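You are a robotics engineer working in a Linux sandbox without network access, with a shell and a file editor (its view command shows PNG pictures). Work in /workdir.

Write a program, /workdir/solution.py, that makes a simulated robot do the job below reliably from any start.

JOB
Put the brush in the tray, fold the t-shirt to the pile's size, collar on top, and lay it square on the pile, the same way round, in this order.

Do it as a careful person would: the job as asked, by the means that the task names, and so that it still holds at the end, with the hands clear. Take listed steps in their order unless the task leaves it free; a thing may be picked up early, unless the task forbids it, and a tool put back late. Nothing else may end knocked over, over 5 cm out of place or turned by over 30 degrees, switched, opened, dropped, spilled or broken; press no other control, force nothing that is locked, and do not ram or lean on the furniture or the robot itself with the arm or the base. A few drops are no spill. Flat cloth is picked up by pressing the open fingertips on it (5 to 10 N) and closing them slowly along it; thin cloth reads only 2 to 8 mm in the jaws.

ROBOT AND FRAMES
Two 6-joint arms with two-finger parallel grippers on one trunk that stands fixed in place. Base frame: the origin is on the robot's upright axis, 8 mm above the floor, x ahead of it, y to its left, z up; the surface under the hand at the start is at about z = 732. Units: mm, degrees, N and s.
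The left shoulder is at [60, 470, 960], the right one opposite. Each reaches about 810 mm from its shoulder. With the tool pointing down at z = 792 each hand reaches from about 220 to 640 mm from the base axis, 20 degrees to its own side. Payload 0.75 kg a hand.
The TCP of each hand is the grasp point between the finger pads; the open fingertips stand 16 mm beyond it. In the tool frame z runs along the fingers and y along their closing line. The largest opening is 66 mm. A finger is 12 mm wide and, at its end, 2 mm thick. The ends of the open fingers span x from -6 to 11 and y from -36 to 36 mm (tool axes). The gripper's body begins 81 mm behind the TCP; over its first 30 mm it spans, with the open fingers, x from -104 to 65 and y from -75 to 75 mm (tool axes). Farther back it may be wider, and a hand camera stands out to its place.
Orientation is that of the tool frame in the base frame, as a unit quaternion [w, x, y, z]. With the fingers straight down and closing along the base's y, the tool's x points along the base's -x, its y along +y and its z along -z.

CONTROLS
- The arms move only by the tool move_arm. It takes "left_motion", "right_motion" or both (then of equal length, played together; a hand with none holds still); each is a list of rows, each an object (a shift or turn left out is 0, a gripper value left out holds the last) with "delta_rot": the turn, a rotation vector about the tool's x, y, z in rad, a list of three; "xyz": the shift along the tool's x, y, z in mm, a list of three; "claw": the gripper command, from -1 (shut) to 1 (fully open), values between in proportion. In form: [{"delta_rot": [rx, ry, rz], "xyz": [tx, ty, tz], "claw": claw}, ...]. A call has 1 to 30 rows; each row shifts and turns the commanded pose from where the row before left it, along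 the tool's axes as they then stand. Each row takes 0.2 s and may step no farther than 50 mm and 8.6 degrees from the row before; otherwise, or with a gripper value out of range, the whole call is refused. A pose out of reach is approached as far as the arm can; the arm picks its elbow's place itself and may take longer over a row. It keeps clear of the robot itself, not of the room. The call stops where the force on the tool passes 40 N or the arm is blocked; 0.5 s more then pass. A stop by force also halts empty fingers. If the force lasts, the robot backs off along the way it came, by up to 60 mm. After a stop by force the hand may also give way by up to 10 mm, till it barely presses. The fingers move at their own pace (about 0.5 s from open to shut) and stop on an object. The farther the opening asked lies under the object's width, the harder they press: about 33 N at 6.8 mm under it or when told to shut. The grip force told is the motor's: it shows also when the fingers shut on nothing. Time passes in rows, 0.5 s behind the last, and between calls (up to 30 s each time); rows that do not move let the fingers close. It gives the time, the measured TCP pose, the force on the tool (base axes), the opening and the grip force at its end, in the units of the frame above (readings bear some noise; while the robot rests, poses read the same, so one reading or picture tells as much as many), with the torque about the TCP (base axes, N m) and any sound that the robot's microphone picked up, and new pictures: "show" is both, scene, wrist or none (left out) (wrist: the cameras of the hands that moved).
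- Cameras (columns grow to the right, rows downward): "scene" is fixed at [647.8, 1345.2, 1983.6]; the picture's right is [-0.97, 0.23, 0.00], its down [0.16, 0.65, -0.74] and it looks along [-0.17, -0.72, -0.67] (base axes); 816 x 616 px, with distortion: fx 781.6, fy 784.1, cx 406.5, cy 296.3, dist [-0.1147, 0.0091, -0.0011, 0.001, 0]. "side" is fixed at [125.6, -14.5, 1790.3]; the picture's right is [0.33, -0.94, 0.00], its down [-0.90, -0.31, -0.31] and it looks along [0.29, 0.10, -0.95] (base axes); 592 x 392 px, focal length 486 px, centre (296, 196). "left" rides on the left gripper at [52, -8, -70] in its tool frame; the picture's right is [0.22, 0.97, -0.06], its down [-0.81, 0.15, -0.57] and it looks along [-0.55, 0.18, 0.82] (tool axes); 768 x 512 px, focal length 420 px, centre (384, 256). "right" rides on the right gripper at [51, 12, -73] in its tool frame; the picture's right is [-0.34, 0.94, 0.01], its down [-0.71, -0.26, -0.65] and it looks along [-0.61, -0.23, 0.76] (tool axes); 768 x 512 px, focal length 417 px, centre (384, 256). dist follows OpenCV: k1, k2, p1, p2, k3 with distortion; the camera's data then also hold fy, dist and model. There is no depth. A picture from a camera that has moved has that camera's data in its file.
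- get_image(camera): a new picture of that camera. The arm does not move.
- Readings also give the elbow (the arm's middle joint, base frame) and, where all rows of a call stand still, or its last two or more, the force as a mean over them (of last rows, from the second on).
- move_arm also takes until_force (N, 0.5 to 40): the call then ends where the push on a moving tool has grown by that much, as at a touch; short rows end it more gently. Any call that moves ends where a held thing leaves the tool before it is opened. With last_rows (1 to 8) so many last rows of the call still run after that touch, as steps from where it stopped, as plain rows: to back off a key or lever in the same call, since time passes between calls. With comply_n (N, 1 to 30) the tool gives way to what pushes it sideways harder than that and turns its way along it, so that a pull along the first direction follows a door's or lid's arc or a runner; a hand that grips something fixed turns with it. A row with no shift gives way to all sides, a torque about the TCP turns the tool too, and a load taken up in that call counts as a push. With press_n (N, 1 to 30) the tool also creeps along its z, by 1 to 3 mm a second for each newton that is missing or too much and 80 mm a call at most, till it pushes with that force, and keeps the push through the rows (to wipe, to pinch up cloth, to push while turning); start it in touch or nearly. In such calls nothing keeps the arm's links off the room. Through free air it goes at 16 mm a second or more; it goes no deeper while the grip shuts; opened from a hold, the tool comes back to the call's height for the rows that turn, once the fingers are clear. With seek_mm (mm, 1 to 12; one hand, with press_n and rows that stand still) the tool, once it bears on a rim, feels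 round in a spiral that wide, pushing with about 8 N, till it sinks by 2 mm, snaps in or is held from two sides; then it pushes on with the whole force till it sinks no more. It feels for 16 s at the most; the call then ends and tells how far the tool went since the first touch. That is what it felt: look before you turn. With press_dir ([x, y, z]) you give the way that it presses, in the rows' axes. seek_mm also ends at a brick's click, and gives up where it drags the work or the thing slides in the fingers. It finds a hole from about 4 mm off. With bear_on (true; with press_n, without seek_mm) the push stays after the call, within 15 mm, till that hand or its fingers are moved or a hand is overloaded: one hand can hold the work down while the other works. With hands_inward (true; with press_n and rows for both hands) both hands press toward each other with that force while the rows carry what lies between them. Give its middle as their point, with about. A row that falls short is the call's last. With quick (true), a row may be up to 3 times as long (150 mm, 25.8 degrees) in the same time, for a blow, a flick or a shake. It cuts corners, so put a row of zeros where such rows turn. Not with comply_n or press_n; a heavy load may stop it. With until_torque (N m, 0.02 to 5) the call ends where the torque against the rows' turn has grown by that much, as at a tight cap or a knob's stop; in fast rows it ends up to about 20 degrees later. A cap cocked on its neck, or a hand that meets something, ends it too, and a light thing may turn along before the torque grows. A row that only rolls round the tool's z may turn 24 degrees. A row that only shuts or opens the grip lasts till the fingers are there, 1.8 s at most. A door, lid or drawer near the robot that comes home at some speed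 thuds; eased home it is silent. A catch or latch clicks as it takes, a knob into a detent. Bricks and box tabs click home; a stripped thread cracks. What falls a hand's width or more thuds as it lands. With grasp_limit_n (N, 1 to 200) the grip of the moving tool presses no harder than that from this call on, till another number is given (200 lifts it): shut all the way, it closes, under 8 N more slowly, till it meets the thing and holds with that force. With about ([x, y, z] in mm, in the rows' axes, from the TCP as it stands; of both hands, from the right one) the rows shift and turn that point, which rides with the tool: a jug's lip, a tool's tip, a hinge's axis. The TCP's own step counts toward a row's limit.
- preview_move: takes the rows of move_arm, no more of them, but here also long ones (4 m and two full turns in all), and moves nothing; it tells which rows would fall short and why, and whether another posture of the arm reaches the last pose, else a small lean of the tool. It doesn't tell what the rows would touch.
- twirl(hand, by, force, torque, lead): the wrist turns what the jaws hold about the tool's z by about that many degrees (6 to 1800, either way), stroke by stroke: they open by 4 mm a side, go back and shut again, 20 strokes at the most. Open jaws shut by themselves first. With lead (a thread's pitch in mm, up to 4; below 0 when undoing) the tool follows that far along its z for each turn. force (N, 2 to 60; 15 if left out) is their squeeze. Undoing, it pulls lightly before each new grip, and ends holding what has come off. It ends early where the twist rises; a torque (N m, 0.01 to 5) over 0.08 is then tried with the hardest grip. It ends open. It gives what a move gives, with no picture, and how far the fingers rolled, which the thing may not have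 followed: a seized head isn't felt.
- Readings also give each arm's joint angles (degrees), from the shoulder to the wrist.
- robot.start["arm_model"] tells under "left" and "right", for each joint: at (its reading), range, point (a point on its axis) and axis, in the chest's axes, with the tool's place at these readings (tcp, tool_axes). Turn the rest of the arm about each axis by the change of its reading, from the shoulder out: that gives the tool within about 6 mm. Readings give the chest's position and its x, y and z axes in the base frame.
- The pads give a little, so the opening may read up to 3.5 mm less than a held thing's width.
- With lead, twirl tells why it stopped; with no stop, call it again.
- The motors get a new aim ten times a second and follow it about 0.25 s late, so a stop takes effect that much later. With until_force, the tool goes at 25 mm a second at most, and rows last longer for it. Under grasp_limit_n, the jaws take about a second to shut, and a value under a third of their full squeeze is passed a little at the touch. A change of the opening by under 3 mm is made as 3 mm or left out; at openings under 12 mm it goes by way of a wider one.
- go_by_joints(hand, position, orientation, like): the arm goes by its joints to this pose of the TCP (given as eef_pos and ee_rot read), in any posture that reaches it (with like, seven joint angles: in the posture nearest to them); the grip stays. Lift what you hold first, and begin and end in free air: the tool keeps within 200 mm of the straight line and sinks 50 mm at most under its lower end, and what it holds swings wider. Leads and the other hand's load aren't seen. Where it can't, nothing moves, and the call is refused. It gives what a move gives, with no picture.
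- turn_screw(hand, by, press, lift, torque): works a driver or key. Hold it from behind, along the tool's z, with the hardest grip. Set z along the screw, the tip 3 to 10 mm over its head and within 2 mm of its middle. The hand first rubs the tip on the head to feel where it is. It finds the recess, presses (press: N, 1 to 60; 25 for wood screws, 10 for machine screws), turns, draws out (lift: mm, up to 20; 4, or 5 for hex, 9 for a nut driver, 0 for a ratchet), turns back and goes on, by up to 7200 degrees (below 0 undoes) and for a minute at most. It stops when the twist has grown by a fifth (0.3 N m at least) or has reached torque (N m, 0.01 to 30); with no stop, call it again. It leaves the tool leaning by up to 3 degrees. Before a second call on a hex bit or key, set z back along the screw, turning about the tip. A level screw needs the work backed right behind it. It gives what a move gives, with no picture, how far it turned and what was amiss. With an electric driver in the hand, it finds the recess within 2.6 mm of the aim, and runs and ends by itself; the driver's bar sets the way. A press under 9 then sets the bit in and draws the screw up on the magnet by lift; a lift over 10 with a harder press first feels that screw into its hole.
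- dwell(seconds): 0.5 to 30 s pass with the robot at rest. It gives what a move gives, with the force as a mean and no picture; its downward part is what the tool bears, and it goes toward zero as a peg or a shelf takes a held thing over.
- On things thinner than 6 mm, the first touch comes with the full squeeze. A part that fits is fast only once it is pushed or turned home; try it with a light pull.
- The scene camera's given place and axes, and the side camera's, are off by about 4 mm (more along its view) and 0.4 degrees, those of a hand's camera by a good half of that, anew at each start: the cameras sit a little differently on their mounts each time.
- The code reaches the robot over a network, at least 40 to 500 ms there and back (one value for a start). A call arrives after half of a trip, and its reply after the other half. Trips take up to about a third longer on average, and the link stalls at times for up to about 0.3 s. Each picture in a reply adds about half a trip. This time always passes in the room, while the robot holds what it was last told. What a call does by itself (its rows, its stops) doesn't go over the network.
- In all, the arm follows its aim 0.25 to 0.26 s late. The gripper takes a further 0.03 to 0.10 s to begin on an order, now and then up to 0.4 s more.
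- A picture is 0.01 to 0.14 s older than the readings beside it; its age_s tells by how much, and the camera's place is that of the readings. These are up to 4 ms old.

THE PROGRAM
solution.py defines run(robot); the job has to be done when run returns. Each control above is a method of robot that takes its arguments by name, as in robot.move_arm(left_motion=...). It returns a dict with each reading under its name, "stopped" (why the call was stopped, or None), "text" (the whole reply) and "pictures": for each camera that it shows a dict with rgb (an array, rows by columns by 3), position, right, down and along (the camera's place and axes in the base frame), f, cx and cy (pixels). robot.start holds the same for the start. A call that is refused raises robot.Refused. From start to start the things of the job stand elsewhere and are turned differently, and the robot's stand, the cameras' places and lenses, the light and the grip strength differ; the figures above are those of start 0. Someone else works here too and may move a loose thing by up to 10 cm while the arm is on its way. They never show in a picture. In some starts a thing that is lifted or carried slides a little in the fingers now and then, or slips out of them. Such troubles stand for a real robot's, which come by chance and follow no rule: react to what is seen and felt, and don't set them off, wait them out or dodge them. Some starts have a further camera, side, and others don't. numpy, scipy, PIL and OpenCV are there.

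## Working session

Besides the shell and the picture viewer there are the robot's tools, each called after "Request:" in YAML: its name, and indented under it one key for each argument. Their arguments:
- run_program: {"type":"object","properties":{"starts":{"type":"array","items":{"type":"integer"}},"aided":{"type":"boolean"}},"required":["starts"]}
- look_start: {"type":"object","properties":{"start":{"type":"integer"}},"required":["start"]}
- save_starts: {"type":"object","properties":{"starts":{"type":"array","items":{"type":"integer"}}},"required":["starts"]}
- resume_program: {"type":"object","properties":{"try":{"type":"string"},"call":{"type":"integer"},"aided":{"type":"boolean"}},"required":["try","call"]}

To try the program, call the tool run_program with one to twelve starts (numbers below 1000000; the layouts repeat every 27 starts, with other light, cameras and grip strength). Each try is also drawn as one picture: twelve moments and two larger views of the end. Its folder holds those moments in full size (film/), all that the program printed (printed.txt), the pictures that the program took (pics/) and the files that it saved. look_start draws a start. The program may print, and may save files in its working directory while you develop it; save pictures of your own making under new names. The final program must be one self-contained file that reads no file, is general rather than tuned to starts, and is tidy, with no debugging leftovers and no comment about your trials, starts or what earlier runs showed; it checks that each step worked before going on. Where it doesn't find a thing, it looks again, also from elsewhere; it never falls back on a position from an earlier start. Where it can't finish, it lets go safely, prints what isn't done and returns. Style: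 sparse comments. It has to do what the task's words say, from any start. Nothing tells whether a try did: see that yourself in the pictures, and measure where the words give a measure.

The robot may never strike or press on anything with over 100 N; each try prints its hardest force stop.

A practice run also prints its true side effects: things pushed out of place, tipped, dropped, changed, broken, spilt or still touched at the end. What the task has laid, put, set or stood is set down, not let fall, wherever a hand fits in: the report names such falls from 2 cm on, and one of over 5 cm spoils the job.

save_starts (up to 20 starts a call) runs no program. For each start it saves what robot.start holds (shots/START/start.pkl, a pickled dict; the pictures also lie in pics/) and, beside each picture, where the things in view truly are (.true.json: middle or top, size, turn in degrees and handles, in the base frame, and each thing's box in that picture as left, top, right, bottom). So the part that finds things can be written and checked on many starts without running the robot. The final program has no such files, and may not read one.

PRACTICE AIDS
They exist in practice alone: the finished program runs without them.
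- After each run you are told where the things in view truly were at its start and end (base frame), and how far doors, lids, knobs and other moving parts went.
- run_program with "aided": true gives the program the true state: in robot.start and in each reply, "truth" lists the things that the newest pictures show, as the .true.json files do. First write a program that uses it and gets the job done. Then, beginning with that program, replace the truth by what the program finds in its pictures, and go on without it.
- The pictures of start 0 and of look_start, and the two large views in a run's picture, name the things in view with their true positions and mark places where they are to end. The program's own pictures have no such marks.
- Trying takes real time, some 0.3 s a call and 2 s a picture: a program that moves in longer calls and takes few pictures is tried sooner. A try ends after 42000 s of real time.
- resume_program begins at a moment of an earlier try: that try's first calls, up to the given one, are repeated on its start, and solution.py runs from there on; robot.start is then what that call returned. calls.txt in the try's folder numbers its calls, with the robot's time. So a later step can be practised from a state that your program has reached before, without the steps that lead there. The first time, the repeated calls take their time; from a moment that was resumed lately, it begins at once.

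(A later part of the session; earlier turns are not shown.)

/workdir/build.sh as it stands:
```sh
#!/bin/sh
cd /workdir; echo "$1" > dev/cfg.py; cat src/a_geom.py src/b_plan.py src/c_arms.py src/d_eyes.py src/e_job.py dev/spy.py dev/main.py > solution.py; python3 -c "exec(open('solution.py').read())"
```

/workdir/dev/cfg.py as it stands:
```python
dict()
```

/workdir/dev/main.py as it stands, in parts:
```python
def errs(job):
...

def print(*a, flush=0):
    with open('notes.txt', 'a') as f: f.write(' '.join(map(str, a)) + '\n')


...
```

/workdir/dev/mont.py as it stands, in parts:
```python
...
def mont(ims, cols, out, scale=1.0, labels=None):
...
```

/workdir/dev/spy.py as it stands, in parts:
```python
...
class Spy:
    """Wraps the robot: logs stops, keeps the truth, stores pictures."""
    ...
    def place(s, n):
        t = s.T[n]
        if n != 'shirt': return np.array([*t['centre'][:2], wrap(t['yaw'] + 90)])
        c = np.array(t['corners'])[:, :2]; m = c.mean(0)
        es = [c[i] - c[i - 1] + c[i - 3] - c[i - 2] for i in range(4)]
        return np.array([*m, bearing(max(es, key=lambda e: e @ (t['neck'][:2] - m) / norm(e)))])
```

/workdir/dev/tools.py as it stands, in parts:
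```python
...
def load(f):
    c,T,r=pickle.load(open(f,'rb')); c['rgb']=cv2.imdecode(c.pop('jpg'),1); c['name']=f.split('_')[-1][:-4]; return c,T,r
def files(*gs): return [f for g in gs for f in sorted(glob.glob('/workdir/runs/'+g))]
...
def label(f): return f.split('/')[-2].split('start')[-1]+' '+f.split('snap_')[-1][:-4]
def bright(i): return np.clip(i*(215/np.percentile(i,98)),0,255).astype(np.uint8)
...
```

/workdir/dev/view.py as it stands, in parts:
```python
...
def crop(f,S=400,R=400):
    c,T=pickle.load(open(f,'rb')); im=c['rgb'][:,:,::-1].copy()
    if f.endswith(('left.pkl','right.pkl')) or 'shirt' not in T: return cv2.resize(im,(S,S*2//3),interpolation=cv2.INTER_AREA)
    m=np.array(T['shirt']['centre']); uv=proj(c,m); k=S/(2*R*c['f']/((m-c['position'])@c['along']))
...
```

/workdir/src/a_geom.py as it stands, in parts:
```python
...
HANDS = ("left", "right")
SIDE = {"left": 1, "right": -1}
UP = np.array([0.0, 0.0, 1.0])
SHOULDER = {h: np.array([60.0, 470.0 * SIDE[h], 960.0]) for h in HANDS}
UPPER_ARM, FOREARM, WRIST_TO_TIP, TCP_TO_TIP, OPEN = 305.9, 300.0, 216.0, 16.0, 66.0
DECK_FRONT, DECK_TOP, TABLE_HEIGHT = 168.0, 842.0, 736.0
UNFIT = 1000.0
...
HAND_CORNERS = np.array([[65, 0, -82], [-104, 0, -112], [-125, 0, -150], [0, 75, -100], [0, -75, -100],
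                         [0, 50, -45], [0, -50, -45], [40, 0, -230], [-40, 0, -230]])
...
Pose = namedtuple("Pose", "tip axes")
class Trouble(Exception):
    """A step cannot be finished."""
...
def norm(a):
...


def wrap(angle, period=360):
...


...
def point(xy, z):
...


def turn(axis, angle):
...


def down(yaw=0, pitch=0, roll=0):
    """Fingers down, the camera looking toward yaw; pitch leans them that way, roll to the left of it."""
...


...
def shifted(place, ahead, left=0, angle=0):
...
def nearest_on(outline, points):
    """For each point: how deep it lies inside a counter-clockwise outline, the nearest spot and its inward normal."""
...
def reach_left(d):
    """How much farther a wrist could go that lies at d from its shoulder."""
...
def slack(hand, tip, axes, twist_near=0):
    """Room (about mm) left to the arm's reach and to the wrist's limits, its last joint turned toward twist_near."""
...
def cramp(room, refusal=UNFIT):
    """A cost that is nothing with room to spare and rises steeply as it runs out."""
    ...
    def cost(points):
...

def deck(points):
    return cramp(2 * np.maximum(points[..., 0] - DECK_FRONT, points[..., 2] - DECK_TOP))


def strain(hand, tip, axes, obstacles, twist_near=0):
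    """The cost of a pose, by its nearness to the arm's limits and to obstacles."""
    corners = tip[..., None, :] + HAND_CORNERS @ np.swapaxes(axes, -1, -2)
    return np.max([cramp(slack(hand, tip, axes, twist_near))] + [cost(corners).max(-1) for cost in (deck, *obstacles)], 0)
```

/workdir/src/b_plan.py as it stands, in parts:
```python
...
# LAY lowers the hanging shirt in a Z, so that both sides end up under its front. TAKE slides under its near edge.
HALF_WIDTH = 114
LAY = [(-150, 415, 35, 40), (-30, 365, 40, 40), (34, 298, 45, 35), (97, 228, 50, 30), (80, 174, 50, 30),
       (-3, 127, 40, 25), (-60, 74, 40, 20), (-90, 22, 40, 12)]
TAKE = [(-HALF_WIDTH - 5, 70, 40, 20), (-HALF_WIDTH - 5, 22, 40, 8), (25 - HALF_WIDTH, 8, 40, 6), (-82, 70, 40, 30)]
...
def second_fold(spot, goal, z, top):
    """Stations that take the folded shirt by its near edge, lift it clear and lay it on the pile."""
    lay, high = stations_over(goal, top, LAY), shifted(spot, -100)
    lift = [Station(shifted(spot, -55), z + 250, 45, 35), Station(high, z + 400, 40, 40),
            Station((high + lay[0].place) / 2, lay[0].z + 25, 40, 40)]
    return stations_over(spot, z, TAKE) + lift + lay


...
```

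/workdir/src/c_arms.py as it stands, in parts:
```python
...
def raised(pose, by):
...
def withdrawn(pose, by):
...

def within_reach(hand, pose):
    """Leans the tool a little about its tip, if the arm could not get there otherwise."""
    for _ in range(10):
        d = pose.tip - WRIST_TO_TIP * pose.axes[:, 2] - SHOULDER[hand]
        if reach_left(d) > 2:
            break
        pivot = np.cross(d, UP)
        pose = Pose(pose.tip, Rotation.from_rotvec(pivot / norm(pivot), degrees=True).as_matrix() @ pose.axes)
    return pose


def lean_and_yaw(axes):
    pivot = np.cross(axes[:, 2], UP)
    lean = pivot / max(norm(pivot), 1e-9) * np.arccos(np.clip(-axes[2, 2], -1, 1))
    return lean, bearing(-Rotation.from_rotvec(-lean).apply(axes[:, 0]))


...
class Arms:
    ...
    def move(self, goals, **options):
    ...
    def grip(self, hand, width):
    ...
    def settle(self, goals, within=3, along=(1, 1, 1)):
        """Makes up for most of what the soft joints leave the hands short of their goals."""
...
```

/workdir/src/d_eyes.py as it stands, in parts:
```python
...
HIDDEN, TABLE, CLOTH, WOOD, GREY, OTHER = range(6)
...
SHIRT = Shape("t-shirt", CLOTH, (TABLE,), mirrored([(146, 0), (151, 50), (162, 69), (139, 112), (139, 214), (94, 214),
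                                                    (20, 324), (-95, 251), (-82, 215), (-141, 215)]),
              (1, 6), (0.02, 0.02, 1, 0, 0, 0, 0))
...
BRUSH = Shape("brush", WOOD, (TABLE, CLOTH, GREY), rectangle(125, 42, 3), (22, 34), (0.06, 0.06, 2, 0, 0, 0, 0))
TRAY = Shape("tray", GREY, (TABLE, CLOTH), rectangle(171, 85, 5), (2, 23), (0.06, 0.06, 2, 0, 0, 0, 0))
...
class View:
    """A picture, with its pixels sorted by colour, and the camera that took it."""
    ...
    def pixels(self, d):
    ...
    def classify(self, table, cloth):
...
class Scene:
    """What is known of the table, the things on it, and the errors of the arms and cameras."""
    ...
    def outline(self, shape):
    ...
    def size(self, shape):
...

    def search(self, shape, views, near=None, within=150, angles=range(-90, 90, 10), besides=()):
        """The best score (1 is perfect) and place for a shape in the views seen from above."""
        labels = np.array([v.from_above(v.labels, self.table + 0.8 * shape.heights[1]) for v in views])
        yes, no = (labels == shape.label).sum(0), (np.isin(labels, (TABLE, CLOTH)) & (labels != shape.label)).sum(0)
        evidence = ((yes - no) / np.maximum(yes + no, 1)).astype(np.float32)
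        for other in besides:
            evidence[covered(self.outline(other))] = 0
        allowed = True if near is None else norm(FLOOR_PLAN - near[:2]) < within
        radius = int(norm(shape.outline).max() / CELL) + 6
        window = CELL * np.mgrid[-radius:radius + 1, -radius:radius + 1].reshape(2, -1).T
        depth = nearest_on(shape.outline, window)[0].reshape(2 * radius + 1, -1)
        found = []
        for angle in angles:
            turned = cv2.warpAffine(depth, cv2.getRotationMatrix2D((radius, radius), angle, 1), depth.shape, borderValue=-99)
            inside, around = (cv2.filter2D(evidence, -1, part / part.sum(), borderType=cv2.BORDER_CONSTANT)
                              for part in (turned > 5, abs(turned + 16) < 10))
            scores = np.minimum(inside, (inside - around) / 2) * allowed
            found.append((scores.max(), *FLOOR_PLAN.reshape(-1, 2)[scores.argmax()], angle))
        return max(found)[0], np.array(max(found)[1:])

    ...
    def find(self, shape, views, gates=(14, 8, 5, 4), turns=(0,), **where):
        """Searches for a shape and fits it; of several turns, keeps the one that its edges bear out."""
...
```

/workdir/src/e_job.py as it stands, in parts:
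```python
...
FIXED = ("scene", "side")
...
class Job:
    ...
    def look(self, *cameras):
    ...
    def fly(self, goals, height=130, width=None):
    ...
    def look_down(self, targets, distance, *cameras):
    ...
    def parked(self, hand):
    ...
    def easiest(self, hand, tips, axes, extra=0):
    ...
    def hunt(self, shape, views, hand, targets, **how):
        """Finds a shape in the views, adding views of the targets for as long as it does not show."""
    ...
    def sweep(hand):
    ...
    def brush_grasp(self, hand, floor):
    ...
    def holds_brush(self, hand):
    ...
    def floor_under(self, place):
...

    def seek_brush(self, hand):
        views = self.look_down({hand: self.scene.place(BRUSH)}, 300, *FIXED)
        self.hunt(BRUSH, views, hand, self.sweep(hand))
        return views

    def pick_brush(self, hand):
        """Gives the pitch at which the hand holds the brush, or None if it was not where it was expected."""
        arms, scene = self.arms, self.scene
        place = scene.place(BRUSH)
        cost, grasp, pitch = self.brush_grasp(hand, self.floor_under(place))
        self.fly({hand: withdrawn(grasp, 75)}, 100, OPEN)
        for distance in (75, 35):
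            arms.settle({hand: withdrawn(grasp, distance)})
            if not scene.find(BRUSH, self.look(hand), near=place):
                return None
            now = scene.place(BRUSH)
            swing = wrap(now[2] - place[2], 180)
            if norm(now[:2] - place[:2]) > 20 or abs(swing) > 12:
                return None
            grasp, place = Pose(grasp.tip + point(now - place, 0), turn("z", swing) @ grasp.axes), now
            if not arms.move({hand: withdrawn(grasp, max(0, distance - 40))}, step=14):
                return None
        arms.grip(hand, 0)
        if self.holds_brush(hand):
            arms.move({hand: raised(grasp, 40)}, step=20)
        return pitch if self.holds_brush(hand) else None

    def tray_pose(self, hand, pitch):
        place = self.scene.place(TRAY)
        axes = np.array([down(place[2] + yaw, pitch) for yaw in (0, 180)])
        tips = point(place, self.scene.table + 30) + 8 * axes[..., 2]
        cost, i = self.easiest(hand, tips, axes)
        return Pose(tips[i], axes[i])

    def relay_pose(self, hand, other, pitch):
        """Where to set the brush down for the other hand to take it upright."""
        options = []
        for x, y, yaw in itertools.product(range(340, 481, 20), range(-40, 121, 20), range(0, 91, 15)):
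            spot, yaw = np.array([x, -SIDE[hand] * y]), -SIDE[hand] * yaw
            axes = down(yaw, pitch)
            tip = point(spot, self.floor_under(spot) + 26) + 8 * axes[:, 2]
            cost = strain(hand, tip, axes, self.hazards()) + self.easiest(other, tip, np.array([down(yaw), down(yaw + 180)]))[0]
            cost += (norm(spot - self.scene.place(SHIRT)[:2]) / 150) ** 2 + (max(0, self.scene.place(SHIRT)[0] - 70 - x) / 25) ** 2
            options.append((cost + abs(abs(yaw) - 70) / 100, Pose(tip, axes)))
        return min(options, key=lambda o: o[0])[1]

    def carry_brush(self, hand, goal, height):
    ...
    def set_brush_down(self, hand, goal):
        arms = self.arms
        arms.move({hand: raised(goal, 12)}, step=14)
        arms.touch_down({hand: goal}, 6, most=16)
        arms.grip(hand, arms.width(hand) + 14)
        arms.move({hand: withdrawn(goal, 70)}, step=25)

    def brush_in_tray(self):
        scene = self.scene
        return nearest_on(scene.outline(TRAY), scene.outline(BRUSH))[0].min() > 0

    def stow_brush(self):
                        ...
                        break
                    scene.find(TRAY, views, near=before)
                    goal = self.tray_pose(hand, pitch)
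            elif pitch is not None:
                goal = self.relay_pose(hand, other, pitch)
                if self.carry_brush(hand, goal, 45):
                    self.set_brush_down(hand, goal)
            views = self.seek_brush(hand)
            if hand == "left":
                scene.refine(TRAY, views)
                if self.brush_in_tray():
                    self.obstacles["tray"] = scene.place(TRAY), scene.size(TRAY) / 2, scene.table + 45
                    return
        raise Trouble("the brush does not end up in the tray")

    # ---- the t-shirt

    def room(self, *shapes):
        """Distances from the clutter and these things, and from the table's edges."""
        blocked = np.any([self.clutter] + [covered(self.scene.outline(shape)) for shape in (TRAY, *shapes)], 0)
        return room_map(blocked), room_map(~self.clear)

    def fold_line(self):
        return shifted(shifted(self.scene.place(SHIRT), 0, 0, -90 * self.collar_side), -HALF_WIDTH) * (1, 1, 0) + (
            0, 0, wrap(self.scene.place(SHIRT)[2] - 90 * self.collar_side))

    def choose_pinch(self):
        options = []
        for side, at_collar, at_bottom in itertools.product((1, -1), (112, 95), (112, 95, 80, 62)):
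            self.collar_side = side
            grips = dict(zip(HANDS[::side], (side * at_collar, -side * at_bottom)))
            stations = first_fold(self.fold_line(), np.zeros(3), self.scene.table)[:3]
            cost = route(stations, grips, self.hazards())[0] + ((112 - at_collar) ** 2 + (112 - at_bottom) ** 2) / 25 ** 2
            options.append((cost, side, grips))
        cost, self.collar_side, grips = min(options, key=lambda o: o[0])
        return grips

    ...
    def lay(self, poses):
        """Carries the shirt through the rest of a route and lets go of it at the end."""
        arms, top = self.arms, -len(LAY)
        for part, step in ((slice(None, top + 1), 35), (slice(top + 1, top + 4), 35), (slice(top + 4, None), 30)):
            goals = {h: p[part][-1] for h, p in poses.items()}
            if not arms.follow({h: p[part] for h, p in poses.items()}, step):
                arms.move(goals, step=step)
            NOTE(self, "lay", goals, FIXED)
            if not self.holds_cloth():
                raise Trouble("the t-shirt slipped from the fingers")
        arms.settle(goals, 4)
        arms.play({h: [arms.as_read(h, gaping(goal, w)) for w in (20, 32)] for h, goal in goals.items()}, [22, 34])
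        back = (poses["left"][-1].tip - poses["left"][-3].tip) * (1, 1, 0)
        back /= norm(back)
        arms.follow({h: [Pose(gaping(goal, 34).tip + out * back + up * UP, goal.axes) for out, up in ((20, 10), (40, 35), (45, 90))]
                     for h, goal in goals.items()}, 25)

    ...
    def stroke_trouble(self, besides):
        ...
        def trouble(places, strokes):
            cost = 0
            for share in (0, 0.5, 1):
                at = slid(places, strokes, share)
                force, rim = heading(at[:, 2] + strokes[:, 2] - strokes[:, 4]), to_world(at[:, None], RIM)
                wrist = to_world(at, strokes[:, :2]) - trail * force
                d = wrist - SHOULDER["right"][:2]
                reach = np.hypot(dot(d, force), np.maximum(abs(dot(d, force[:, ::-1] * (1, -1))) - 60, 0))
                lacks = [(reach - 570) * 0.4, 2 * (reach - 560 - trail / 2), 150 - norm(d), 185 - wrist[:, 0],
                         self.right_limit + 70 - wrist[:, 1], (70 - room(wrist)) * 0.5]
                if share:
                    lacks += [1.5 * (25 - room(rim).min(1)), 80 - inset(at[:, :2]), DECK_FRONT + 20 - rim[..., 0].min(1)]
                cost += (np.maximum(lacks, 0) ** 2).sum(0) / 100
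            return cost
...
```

View /tmp/a.png

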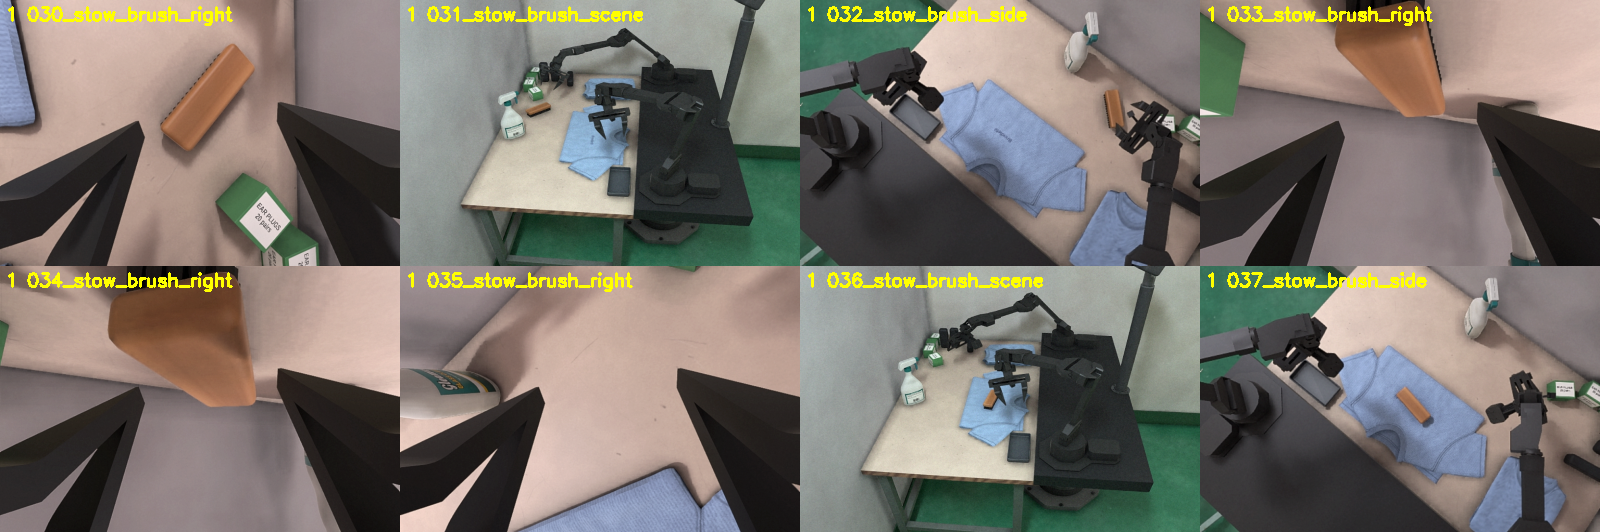

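```bash
cd /workdir/dev && cat > replay.py <<'E'
# replays a run's logged replies through the current code (as long as it makes the same kind of calls)
import sys; sys.path.insert(0,'/workdir/dev'); from tools import *
exec(''.join(open('/workdir/src/%s.py'%n).read() for n in 'a_geom b_plan c_arms d_eyes e_job'.split())+open('/workdir/dev/spy.py').read())
def NOTE(*a): pass
def hpose(r,h):
    ax=Rotation.from_quat(np.roll(r[h+'_ee_rot'],-1)).as_matrix(); return Pose(r[h+'_eef_pos']+16*ax[:,2],ax)
def scene_at(run,step):
    st=pickle.load(open(files(run+'/ck_%s.pkl'%step)[0],'rb')); W=Scene(); vars(W.belief).update(st['belief']); W.palettes=st['pal']; return W,st
def mkview(W,f):
    c,T,r=load(f); n=c['name']; v=View(W.belief,n,c,hpose(r,n),r[n+'_width']) if n in HANDS else View(W.belief,n,c)
    v.classify(*W.palettes[n]); v.T=T; v.rgb=c['rgb']; v.r=r; v.tag=label(f); S=Spy.__new__(Spy); S.T=T; v.true=S.place; return v
PAL=np.array([[60,0,60],[150,200,200],[255,120,0],[0,100,255],[90,90,90],[0,160,0]],np.uint8)
E
python3 - <<'E'
exec(open('replay.py').read())
W,st=scene_at('022_start1','survey')
for f in files('022_start1/snap*stow_brush_[lr]*'):
    v=mkview(W,f); p=W.place(BRUSH).copy(); hp=hpose(v.r,v.name)
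    ok=W.find(BRUSH,[v],near=v.true('brush')); e=W.place(BRUSH)-v.true('brush'); e[2]=wrap(e[2],180)
    print(v.tag[2:5],v.name[0],round(v.r['t']),hp.tip.round(),(hp.axes[:,2]*100).round(),ok,round(W.score,2),W.fits,e.round(),v.true('brush'))
E
```

```text
018 r 28 [ 668. -168.  824.] [ 56.  45. -70.] True 0.89 [18] [-1. -2. -1.] [ 708. -141. -135.]
019 r 31 [ 691. -154.  792.] [ 56.  44. -70.] True 0.82 [4] [23. 25.  3.] [ 708. -141. -135.]
020 r 36 [ 658. -150.  912.] [ 39.  41. -82.] True 0.97 [30] [-1.  1.  0.] [ 708. -141. -135.]
023 r 43 [ 669. -168.  823.] [ 57.  45. -69.] True 0.87 [19] [ 1. -0. -0.] [ 708. -141. -135.]
024 r 46 [ 691. -153.  792.] [ 57.  43. -70.] True 0.8 [4] [29. 29.  3.] [ 708. -141. -135.]
025 r 52 [ 670. -171.  925.] [ 37.  56. -74.] True 0.96 [31] [ 0.  0. -0.] [ 708. -141. -135.]
028 r 59 [ 669. -170.  821.] [ 56.  45. -70.] True 0.87 [23] [ 1.  0. -0.] [ 708. -141. -135.]
029 r 61 [ 692. -153.  791.] [ 57.  44. -70.] True 0.79 [7] [16. 12. -1.] [ 708. -141. -135.]
030 r 66 [ 652. -158.  911.] [ 39.  42. -82.] True 0.99 [31] [1. 1. 0.] [ 708. -141. -135.]
033 r 74 [ 666. -165.  820.] [ 62.  38. -69.] True 0.86 [22] [ 2.  1. -1.] [ 708. -141. -135.]
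034 r 76 [ 691. -153.  792.] [ 62.  37. -69.] True 0.75 [14] [ 2. -0. -1.] [ 708. -141. -135.]
035 r 96 [ 628. -178.  925.] [ 54.  -1. -84.] False 0.0 [14] [ 311. -205.  -36.] [ 399.   64. -100.]
038 l 107 [398.  63. 845.] [   3.    4. -100.] True 0.8 [23] [2. 3. 0.] [ 399.   64. -100.]
039 l 110 [401.  67. 802.] [   3.    4. -100.] False 0.41 [23] [2. 3. 0.] [ 399.   64. -100.]
040 l 113 [383.  78. 928.] [ 17. -34. -92.] True 0.98 [30] [2. 1. 0.] [ 399.   64. -100.]
043 l 118 [401.  66. 846.] [   3.    4. -100.] True 0.8 [24] [2. 6. 0.] [ 399.   64. -100.]
044 l 121 [402.  69. 803.] [   3.    4. -100.] False 0.49 [24] [2. 6. 0.] [ 399.   64. -100.]
045 l 124 [381.  79. 929.] [ 17. -34. -93.] True 0.99 [31] [ 3.  1. -0.] [ 399.   64. -100.]
048 l 128 [401.  65. 845.] [   2.    4. -100.] True 0.81 [23] [2. 6. 0.] [ 399.   64. -100.]
049 l 132 [401.  69. 804.] [   3.    4. -100.] False 0.41 [23] [2. 6. 0.] [ 399.   64. -100.]
050 l 134 [381.  77. 930.] [ 17. -34. -92.] True 0.98 [30] [ 3.  1. -0.] [ 399.   64. -100.]
053 l 138 [400.  67. 844.] [   2.    4. -100.] True 0.8 [24] [2. 6. 0.] [ 399.   64. -100.]
054 l 141 [401.  70. 804.] [   3.    4. -100.] False 0.52 [24] [2. 6. 0.] [ 399.   64. -100.]
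055 l 144 [379.  79. 930.] [ 17. -34. -92.] True 0.99 [31] [ 3.  1. -0.] [ 399.   64. -100.]
058 l 149 [401.  66. 845.] [   3.    4. -100.] True 0.81 [23] [2. 6. 0.] [ 399.   64. -100.]
059 l 152 [401.  69. 803.] [   3.    3. -100.] False 0.39 [23] [2. 6. 0.] [ 399.   64. -100.]
060 l 155 [382.  79. 928.] [ 16. -34. -92.] True 0.98 [31] [3. 1. 0.] [ 399.   64. -100.]
```

```bash
cd /workdir/dev && cat > crop.py <<'E'
# crops round the shirt: crop.py cols size span patterns...
exec(open('/workdir/dev/replay.py').read())
cols,S,span=map(int,sys.argv[1:4]); ims=[]; fs=files(*sys.argv[4:])
for f in fs:
    c,T,r=load(f); ax=np.stack([c[k] for k in('right','down','along')],1); d=(np.array(T['shirt']['centre'])-c['position'])@ax
    v=View(None,'scene',c); px=v.pixels(d); k=S/(span*c['f']/d[2])
    ims.append(bright(cv2.warpAffine(c['rgb'][:,:,::-1],np.array([[k,0,S/2-k*px[0]],[0,k,S/2-k*px[1]]]),(S,S),flags=cv2.INTER_CUBIC)))
mont(ims,cols,'/tmp/a.png',1.0,[label(f) for f in fs])
E
python3 crop.py 5 340 520 '022_start24/snap*lay_side*' '022_start24/snap*measure_folded_side*' '022_start24/snap*stacked_side*' '022_start24/snap_07[25]*'
```

```text
(no output)
```

View /tmp/a.png

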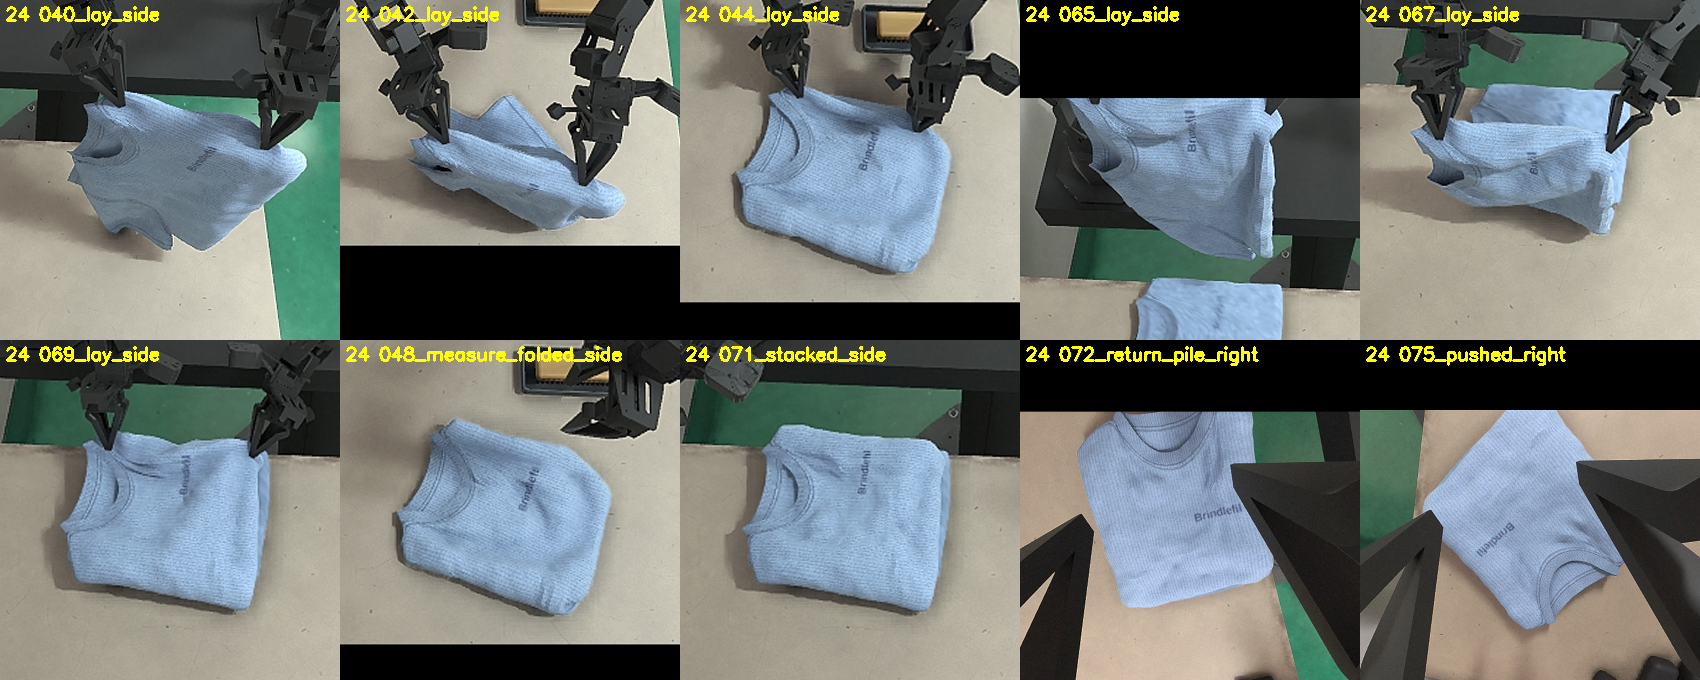

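```bash
cd /workdir
python3 - <<'E'
p='src/a_geom.py'; s=open(p).read()
s=s.replace("168.0, 842.0, 736.0","182.0, 856.0, 736.0")
s=s.replace('''def deck(points):
    return cramp(2 * np.maximum(points[..., 0] - DECK_FRONT, points[..., 2] - DECK_TOP))
''','''def off_deck(points):
    return np.maximum(points[..., 0] - DECK_FRONT, points[..., 2] - DECK_TOP).min(-1)
''')
s=s.replace('''    return np.max([cramp(slack(hand, tip, axes, twist_near))] + [cost(corners).max(-1) for cost in (deck, *obstacles)], 0)
''','''    room = np.minimum(slack(hand, tip, axes, twist_near), 2 * off_deck(corners))
    return np.max([cramp(room)] + [cost(corners).max(-1) for cost in obstacles], 0)
''')
open(p,'w').write(s)

p='src/c_arms.py'; s=open(p).read()
a=s.index("def within_reach"); b=s.index("def lean_and_yaw")
s=s[:a]+'''def within_reach(hand, pose):
    """Leans the tool a little about its tip, if the arm's length or the robot's deck would stop it otherwise."""
    for _ in range(15):
        d = pose.tip - WRIST_TO_TIP * pose.axes[:, 2] - SHOULDER[hand]
        if reach_left(d) < 2:
            swing = Rotation.from_rotvec(np.cross(d, UP) / norm(d[:2]), degrees=True).as_matrix()
        elif off_deck(pose.tip + HAND_CORNERS @ pose.axes.T) < 6:
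            swing = turn("y", 2)
        else:
            break
        pose = Pose(pose.tip, swing @ pose.axes)
    return pose


'''+s[b:]
open(p,'w').write(s)

p='src/b_plan.py'; s=open(p).read()
s=s.replace("HALF_WIDTH = 114\n","HALF_WIDTH, PINCH_LINE = 114, 127\n")
s=s.replace('''LAY = [(-150, 415, 35, 40), (-30, 365, 40, 40), (34, 298, 45, 35), (97, 228, 50, 30), (80, 174, 50, 30),
       (-3, 127, 40, 25), (-60, 74, 40, 20), (-90, 22, 40, 12)]''','''LAY = [(-150, 425, 35, 40), (-38, 365, 40, 40), (26, 298, 45, 35), (89, 228, 50, 30), (72, 174, 50, 30),
       (-10, 127, 40, 25), (-65, 74, 40, 20), (-94, 22, 40, 12)]''')
s=s.replace("z + 400, 40, 40","z + 415, 40, 40")
open(p,'w').write(s)

p='src/e_job.py'; s=open(p).read()
s=s.replace("DECK_FRONT + 20 - rim","DECK_FRONT + 6 - rim")
a=s.index("    def seek_brush("); b=s.index("    def tray_pose(")
s=s[:a]+'''    def pick_brush(self, hand):
        """Gives the pitch at which the hand holds the brush, or None if it was not where it was expected."""
        arms, scene = self.arms, self.scene
        expected = scene.place(BRUSH)
        _, grasp, pitch = self.brush_grasp(hand, self.floor_under(expected))
        self.fly({hand: withdrawn(grasp, 85)}, 110, OPEN)
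        if not scene.find(BRUSH, self.look(hand), near=expected):
            return None
        off = scene.place(BRUSH) - expected
        if norm(off[:2]) > 20 or abs(wrap(off[2], 180)) > 12:
            return None
        grasp = Pose(grasp.tip + point(off, 0), turn("z", wrap(off[2], 180)) @ grasp.axes)
        for distance, step, within in ((30, 20, 3), (0, 12, 5)):
            if not arms.move({hand: withdrawn(grasp, distance)}, step=step):
                return None
            arms.settle({hand: withdrawn(grasp, distance)}, within)
        arms.grip(hand, 0)
        NOTE(self, "grasp", {hand: grasp})
        if self.holds_brush(hand):
            arms.move({hand: raised(grasp, 40)}, step=20)
        return pitch if self.holds_brush(hand) else None

'''+s[b:]
a=s.index("    def brush_in_tray("); b=s.index("    # ---- the t-shirt")
s=s[:a]+'''    def tray_has_moved(self, hand):
        """Judged coarsely, since the brush in the hand hides much of the tray."""
        scene, views = self.scene, self.look(hand, *FIXED)
        before = scene.place(TRAY)
        (score, now), (old_score, _) = (scene.search(TRAY, views, near=before, within=r) for r in (150, 8))
        return score > max(0.7, old_score + 0.15) and norm((now - before)[:2]) > 18 and scene.find(TRAY, views, near=before)

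    def deliver_brush(self, hand, pitch):
        """The left hand takes the brush to the tray, the right hand to where the left can reach it."""
        for _ in range(3):
            goal = self.tray_pose(hand, pitch) if hand == "left" else self.relay_pose(pitch)
            if not self.carry_brush(hand, goal, 42):
                return
            if hand == "right" or not self.tray_has_moved(hand):
                break
        self.set_brush_down(hand, goal)

    def stow_brush(self):
        arms, scene = self.arms, self.scene
        for _ in range(10):
            costs = {h: self.brush_grasp(h, scene.table)[0] for h in HANDS}
            hand, other = HANDS if costs["left"] < max(4, costs["right"]) else HANDS[::-1]
            if SIDE[other] * arms.pose(other).tip[1] < 330:
                self.fly({other: self.parked(other)})
            pitch = self.pick_brush(hand)
            if pitch is not None:
                self.deliver_brush(hand, pitch)
            views = self.look_down({hand: scene.place(BRUSH) if pitch is None else arms.pose(hand).tip}, 300, *FIXED)
            self.hunt(BRUSH, views, hand, self.sweep(hand))
            NOTE(self, "brush", None, (), hand, pitch, round(costs[hand], 1), errs(self))
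            if hand == "left" and scene.find(TRAY, views, near=scene.place(TRAY)):
                self.obstacles["tray"] = scene.place(TRAY), scene.size(TRAY) / 2, scene.table + 45
                if nearest_on(scene.outline(TRAY), scene.outline(BRUSH))[0].min() > 0:
                    return
                del self.obstacles["tray"]
        raise Trouble("the brush does not end up in the tray")

'''+s[b:]
s=s.replace("def relay_pose(self, hand, other, pitch):","def relay_pose(self, pitch):").replace("for the other hand to take it upright","for the left hand to take it upright")
s=s.replace('''            spot, yaw = np.array([x, -SIDE[hand] * y]), -SIDE[hand] * yaw
            axes = down(yaw, pitch)
''','''            spot, axes = np.array([x, y]), down(yaw, pitch)
''').replace("cost = strain(hand, tip, axes, self.hazards()) + self.easiest(other, tip,",'cost = strain("right", tip, axes, hazards) + self.easiest("left", tip,')
s=s.replace('''upright."""
        options = []
''','''upright."""
        options, hazards = [], self.hazards()
''')
s=s.replace('''        arms.move({hand: raised(goal, 12)}, step=14)
''','''        arms.settle({hand: raised(goal, 42)}, along=(1, 1, 0))
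        arms.move({hand: raised(goal, 12)}, step=14)
''')
a=s.index("    def fold_line("); b=s.index("    def choose_pinch(")
s=s[:a]+'''    def crosswise(self, place):
        """A garment's place, headed across it from the edge that the hands hold."""
        return point(place, wrap(place[2] - 90 * self.collar_side))

    def fold_line(self):
        return shifted(self.crosswise(self.scene.place(SHIRT)), -PINCH_LINE)

'''+s[b:]
s=s.replace('''            NOTE(self, "lay", goals, FIXED)
''','''            NOTE(self, "lay", goals)
            if part.start is None:
                self.robot.dwell(seconds=1)
''').replace('''        arms.settle(goals, 4)
''','''        arms.settle(goals, 4)
        NOTE(self, "laid", goals, FIXED, [np.degrees(np.arccos(-g.axes[2, 2])).round() for g in goals.values()])
''')
open(p,'w').write(s)
p='dev/main.py'; s=open(p).read()
s=s.replace("f.write(' '.join(map(str, a)) + '\\n')","f.write(re.sub(r'(\\.\\d)\\d+', r'\\1', ' '.join(map(str, a)).replace('np.float64', '')) + '\\n')").replace("def print(","import re\ndef print(")
open(p,'w').write(s)
E
cd dev; python3 - <<'E'
exec(open('replay.py').read())
for run in ('022_start5','022_start24','016_start0'):
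    W,st=scene_at(run,'stow_brush'); V=[mkview(W,f) for f in files(run+'/snap*stow_brush*')[-3:]]
    for vv in (V,V[:2]): print(W.find(TRAY,vv,near=W.place(TRAY)),round(W.score,2),W.fits,W.place(TRAY)-V[0].true('tray'),end=' ')
    print(nearest_on(W.outline(TRAY),W.outline(BRUSH))[0].min())
E
```

```text
Traceback (most recent call last):
  File "<stdin>", line 4, in <module>
AttributeError: 'Scene' object has no attribute 'fits'
```

```bash
cd /workdir && python3 - <<'E'
p='src/d_eyes.py'; s=open(p).read()
s=s.replace("angles=range(-90, 90, 10), besides=()):","angles=range(-90, 90, 10), besides=(), holding=()):")
s=s.replace('''        yes, no = (labels == shape.label).sum(0), (np.isin(labels, (TABLE, CLOTH)) & (labels != shape.label)).sum(0)
''','''        own = np.isin(labels, [s.label for s in (shape, *holding)])
        yes, no = own.sum(0), (np.isin(labels, (TABLE, CLOTH)) & ~own).sum(0)
''')
open(p,'w').write(s)
p='src/e_job.py'; s=open(p).read()
s=s.replace("scene.find(TRAY, views, near=scene.place(TRAY)):","scene.find(TRAY, views, near=scene.place(TRAY), holding=[BRUSH]):")
open(p,'w').write(s)
E
cd dev; python3 - <<'E'
exec(open('replay.py').read())
for run in ('022_start5','022_start24','016_start0'):
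    W,st=scene_at(run,'stow_brush'); V=[mkview(W,f) for f in files(run+'/snap*stow_brush*')[-3:]]
    for vv in (V,V[:2]): print(W.find(TRAY,vv,near=W.place(TRAY),holding=[BRUSH]),round(W.score,2),W.fits,W.place(TRAY)-V[0].true('tray'),end=' ')
    print(nearest_on(W.outline(TRAY),W.outline(BRUSH))[0].min())
E
cd ..; ./build.sh "dict()"
```

```text
True 0.76 [59] [-3.5  0.9 90.3] True 0.76 [39] [ -3.6   1.  -89.5] 7.846674571388452
True 0.94 [81] [ -2.7   2.1 -89.9] True 0.89 [56] [ -2.5   1.7 -89.9] 13.457515462247963
True 0.67 [48] [ -3.5  -1.  -89.8] True 0.85 [33] [ -3.4  -1.7 -90.2] 15.598868954721256
```

```bash
cd /workdir && python3 - <<'E'
p='src/e_job.py'; s=open(p).read()
a=s.index('            if hand == "left" and scene.find(TRAY'); b=s.index('        raise Trouble("the brush does not end')
s=s[:a]+'''            if hand == "left":
                scene.find(TRAY, views, near=scene.place(TRAY), holding=[BRUSH])
            if nearest_on(scene.outline(TRAY), scene.outline(BRUSH))[0].min() > 0:
                self.obstacles["tray"] = scene.place(TRAY), scene.size(TRAY) / 2, scene.table + 45
                return
'''+s[b:]
open(p,'w').write(s)
E
cat > dev/sum.sh <<'E'
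for d in /workdir/runs/$1; do echo "--- ${d##*/}"; grep "${2:-TROUBLE\|!\|^brush\|^plan\|^pinch\|^laid\|^folded\|^shut2\|^stacked\|^square}" $d/notes.txt | sed 's/ out of reach, approached as far as the arm can: row [0-9]*//; s/ F\[[^]]*\]//g; s/ t=[0-9/]*//; s/  */ /g' | cut -c1-200; echo "strokes $(grep -c ^stroke $d/notes.txt)" $(grep ^tracked $d/notes.txt | tail -1 | sed 's/.*pile/pile/') $(tail -1 $d/notes.txt | cut -c1-40); done
E
./build.sh "dict()"
```

```text
(no output)
```

Request:
run_program:
  starts: [1,9,2,16]
  aided: true

```text
start 1: the program ran to its end; ended at 366 s after 224 calls; force stops 0; side effects: none; picture: runs/023_start1/film.png
truly, at the start (base frame, mm): brush middle [708.0, -141.0, 763.0], turned 135.0 degrees; tray top [243.0, 384.0, 747.0], turned -89.0 degrees; blue work t-shirt middle [383.0, 57.0, 748.0], its own corners (two of the hem, then the upper outer ends) [[244.0, -160.0, 745.0], [236.0, 268.0, 746.0], [343.0, 375.0, 746.0], [355.0, -263.0, 746.0]], the middle of its top edge [235.0, 54.0, 752.0], 59% lying open; tray middle [243.0, 384.0, 755.0], turned -89.0 degrees; folded blue work t-shirt middle [356.0, -409.0, 775.0], turned -85.0 degrees; folded blue work t-shirt middle [372.0, -415.0, 754.0], turned -88.0 degrees; spray bottle middle [772.0, 85.0, 878.0], turned 40.0 degrees
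truly, at the end (base frame, mm): brush middle [250.0, 391.0, 767.0], turned 1.0 degrees; tray top [243.0, 384.0, 747.0], turned -89.0 degrees; blue work t-shirt middle [357.0, -405.0, 800.0], its own corners (two of the hem, then the upper outer ends) [[489.0, -363.0, 785.0], [496.0, -407.0, 785.0], [428.0, -333.0, 787.0], [392.0, -473.0, 800.0]], the middle of its top edge [495.0, -397.0, 799.0], 25% lying open; folded blue work t-shirt middle [351.0, -410.0, 775.0], turned -89.0 degrees; folded blue work t-shirt middle [355.0, -413.0, 754.0], turned -95.0 degrees; tray middle [243.0, 384.0, 755.0], turned -89.0 degrees; glasses case middle [603.0, -514.0, 768.0], turned -80.0 degrees

start 9: the program crashed; ended at 199 s after 165 calls; force stops 0; side effects: tee pile was pushed out of place; work tee is still touched; picture: runs/023_start9/film.png
truly, at the start (base frame, mm): brush middle [624.0, -437.0, 747.0], turned -13.0 degrees; tray top [315.0, 177.0, 735.0], turned -96.0 degrees; blue work t-shirt middle [411.0, -166.0, 735.0], its own corners (two of the hem, then the upper outer ends) [[244.0, -363.0, 732.0], [293.0, 63.0, 733.0], [413.0, 155.0, 734.0], [341.0, -479.0, 734.0]], the middle of its top edge [264.0, -149.0, 739.0], 59% lying open; tray middle [315.0, 177.0, 743.0], turned -96.0 degrees; folded blue work t-shirt middle [320.0, -656.0, 762.0], turned -97.0 degrees; folded blue work t-shirt middle [331.0, -669.0, 741.0], turned -100.0 degrees; glasses case middle [647.0, -750.0, 804.0], turned -5.0 degrees; glasses case middle [550.0, -763.0, 749.0], turned -109.0 degrees; ear plug carton middle [805.0, -549.0, 761.0], turned -95.0 degrees; spray bottle middle [787.0, -259.0, 865.0], turned -56.0 degrees; ear plug carton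 middle [787.0, -666.0, 761.0], turned -93.0 degrees; glasses case middle [708.0, -773.0, 749.0], turned -94.0 degrees
truly, at the end (base frame, mm): brush middle [315.0, 172.0, 752.0], turned -6.0 degrees; tray top [315.0, 177.0, 735.0], turned -96.0 degrees; blue work t-shirt middle [409.0, -233.0, 811.0], its own corners (two of the hem, then the upper outer ends) [[403.0, -363.0, 775.0], [378.0, -369.0, 827.0], [450.0, -259.0, 791.0], [347.0, -254.0, 778.0]], the middle of its top edge [407.0, -378.0, 814.0], 22% lying open; folded blue work t-shirt middle [400.0, -241.0, 762.0], turned -179.0 degrees; folded blue work t-shirt middle [395.0, -257.0, 741.0], turned 179.0 degrees; tray middle [315.0, 177.0, 743.0], turned -96.0 degrees; spray bottle middle [787.0, -259.0, 865.0], turned -56.0 degrees
Traceback (most recent call last):
  File "solution.py", line 1336, in run
    try: getattr(job, step)()
         ~~~~~~~~~~~~~~~~~~^^
  File "solution.py", line 1226, in stack_shirt
    self.lay({h: p[3:] for h, p in poses.items()})
    ~~~~~~~~^^^^^^^^^^^^^^^^^^^^^^^^^^^^^^^^^^^^^^
  File "solution.py", line 1059, in lay
    arms.play({h: [arms.as_read(h, gaping(goal, w)) for w in (20, 32)] for h, goal in goals.items()}, [22, 34])
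    ~~~~~~~~~^^^^^^^^^^^^^^^^^^^^^^^^^^^^^^^^^^^^^^^^^^^^^^^^^^^^^^^^^^^^^^^^^^^^^^^^^^^^^^^^^^^^^^^^^^^^^^^^^^
  File "solution.py", line 403, in play
    self.state = self.robot.move_arm(**motions)
                 ~~~~~~~~~~~~~~~~~~~^^^^^^^^^^^
  File "solution.py", line 1268, in call
    r = getattr(s.r, name)(**kw); s.calls += 1
Refused: row 1 steps farther than a row can; nothing moved

start 2: the program ran to its end; ended at 266 s after 217 calls; force stops 1, the hardest at 43 N; side effects: none; picture: runs/023_start2/film.png
truly, at the start (base frame, mm): brush middle [691.0, -199.0, 765.0], turned 50.0 degrees; tray top [317.0, 397.0, 752.0], turned -87.0 degrees; blue work t-shirt middle [466.0, 74.0, 752.0], its own corners (two of the hem, then the upper outer ends) [[332.0, -147.0, 749.0], [313.0, 281.0, 750.0], [417.0, 391.0, 751.0], [446.0, -247.0, 751.0]], the middle of its top edge [318.0, 67.0, 756.0], 59% lying open; tray middle [317.0, 397.0, 760.0], turned -87.0 degrees; folded blue work t-shirt middle [454.0, -426.0, 780.0], turned -88.0 degrees; folded blue work t-shirt middle [467.0, -437.0, 758.0], turned -90.0 degrees
truly, at the end (base frame, mm): brush middle [321.0, 392.0, 769.0], turned 4.0 degrees; tray top [317.0, 397.0, 752.0], turned -87.0 degrees; blue work t-shirt middle [449.0, -423.0, 802.0], its own corners (two of the hem, then the upper outer ends) [[577.0, -361.0, 789.0], [600.0, -469.0, 786.0], [525.0, -368.0, 791.0], [482.0, -477.0, 809.0]], the middle of its top edge [583.0, -419.0, 797.0], 26% lying open; folded blue work t-shirt middle [438.0, -426.0, 780.0], turned -93.0 degrees; folded blue work t-shirt middle [448.0, -427.0, 758.0], turned -91.0 degrees; tray middle [317.0, 397.0, 760.0], turned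 -87.0 degrees; glasses case middle [695.0, -471.0, 766.0], turned -121.0 degrees

start 16: the program ran to its end; ended at 354 s after 252 calls; force stops 0; side effects: tee pile was pushed out of place; picture: runs/023_start16/film.png
truly, at the start (base frame, mm): brush middle [652.0, -115.0, 757.0], turned -12.0 degrees; tray top [239.0, 362.0, 743.0], turned -88.0 degrees; blue work t-shirt middle [383.0, 36.0, 743.0], its own corners (two of the hem, then the upper outer ends) [[246.0, -182.0, 740.0], [233.0, 246.0, 741.0], [339.0, 354.0, 742.0], [358.0, -284.0, 742.0]], the middle of its top edge [235.0, 32.0, 747.0], 59% lying open; tray middle [239.0, 362.0, 750.0], turned -88.0 degrees; folded blue work t-shirt middle [375.0, -456.0, 770.0], turned -80.0 degrees; folded blue work t-shirt middle [391.0, -457.0, 749.0], turned -82.0 degrees
truly, at the end (base frame, mm): brush middle [238.0, 370.0, 762.0], turned -178.0 degrees; tray top [239.0, 362.0, 743.0], turned -88.0 degrees; blue work t-shirt middle [350.0, -533.0, 793.0], its own corners (two of the hem, then the upper outer ends) [[482.0, -476.0, 783.0], [464.0, -503.0, 782.0], [361.0, -460.0, 782.0], [392.0, -595.0, 792.0]], the middle of its top edge [494.0, -500.0, 784.0], 27% lying open; folded blue work t-shirt middle [363.0, -528.0, 770.0], turned -82.0 degrees; folded blue work t-shirt middle [374.0, -516.0, 749.0], turned -77.0 degrees; tray middle [239.0, 362.0, 750.0], turned -88.0 degrees; glasses case middle [612.0, -538.0, 812.0], turned -15.0 degrees
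```

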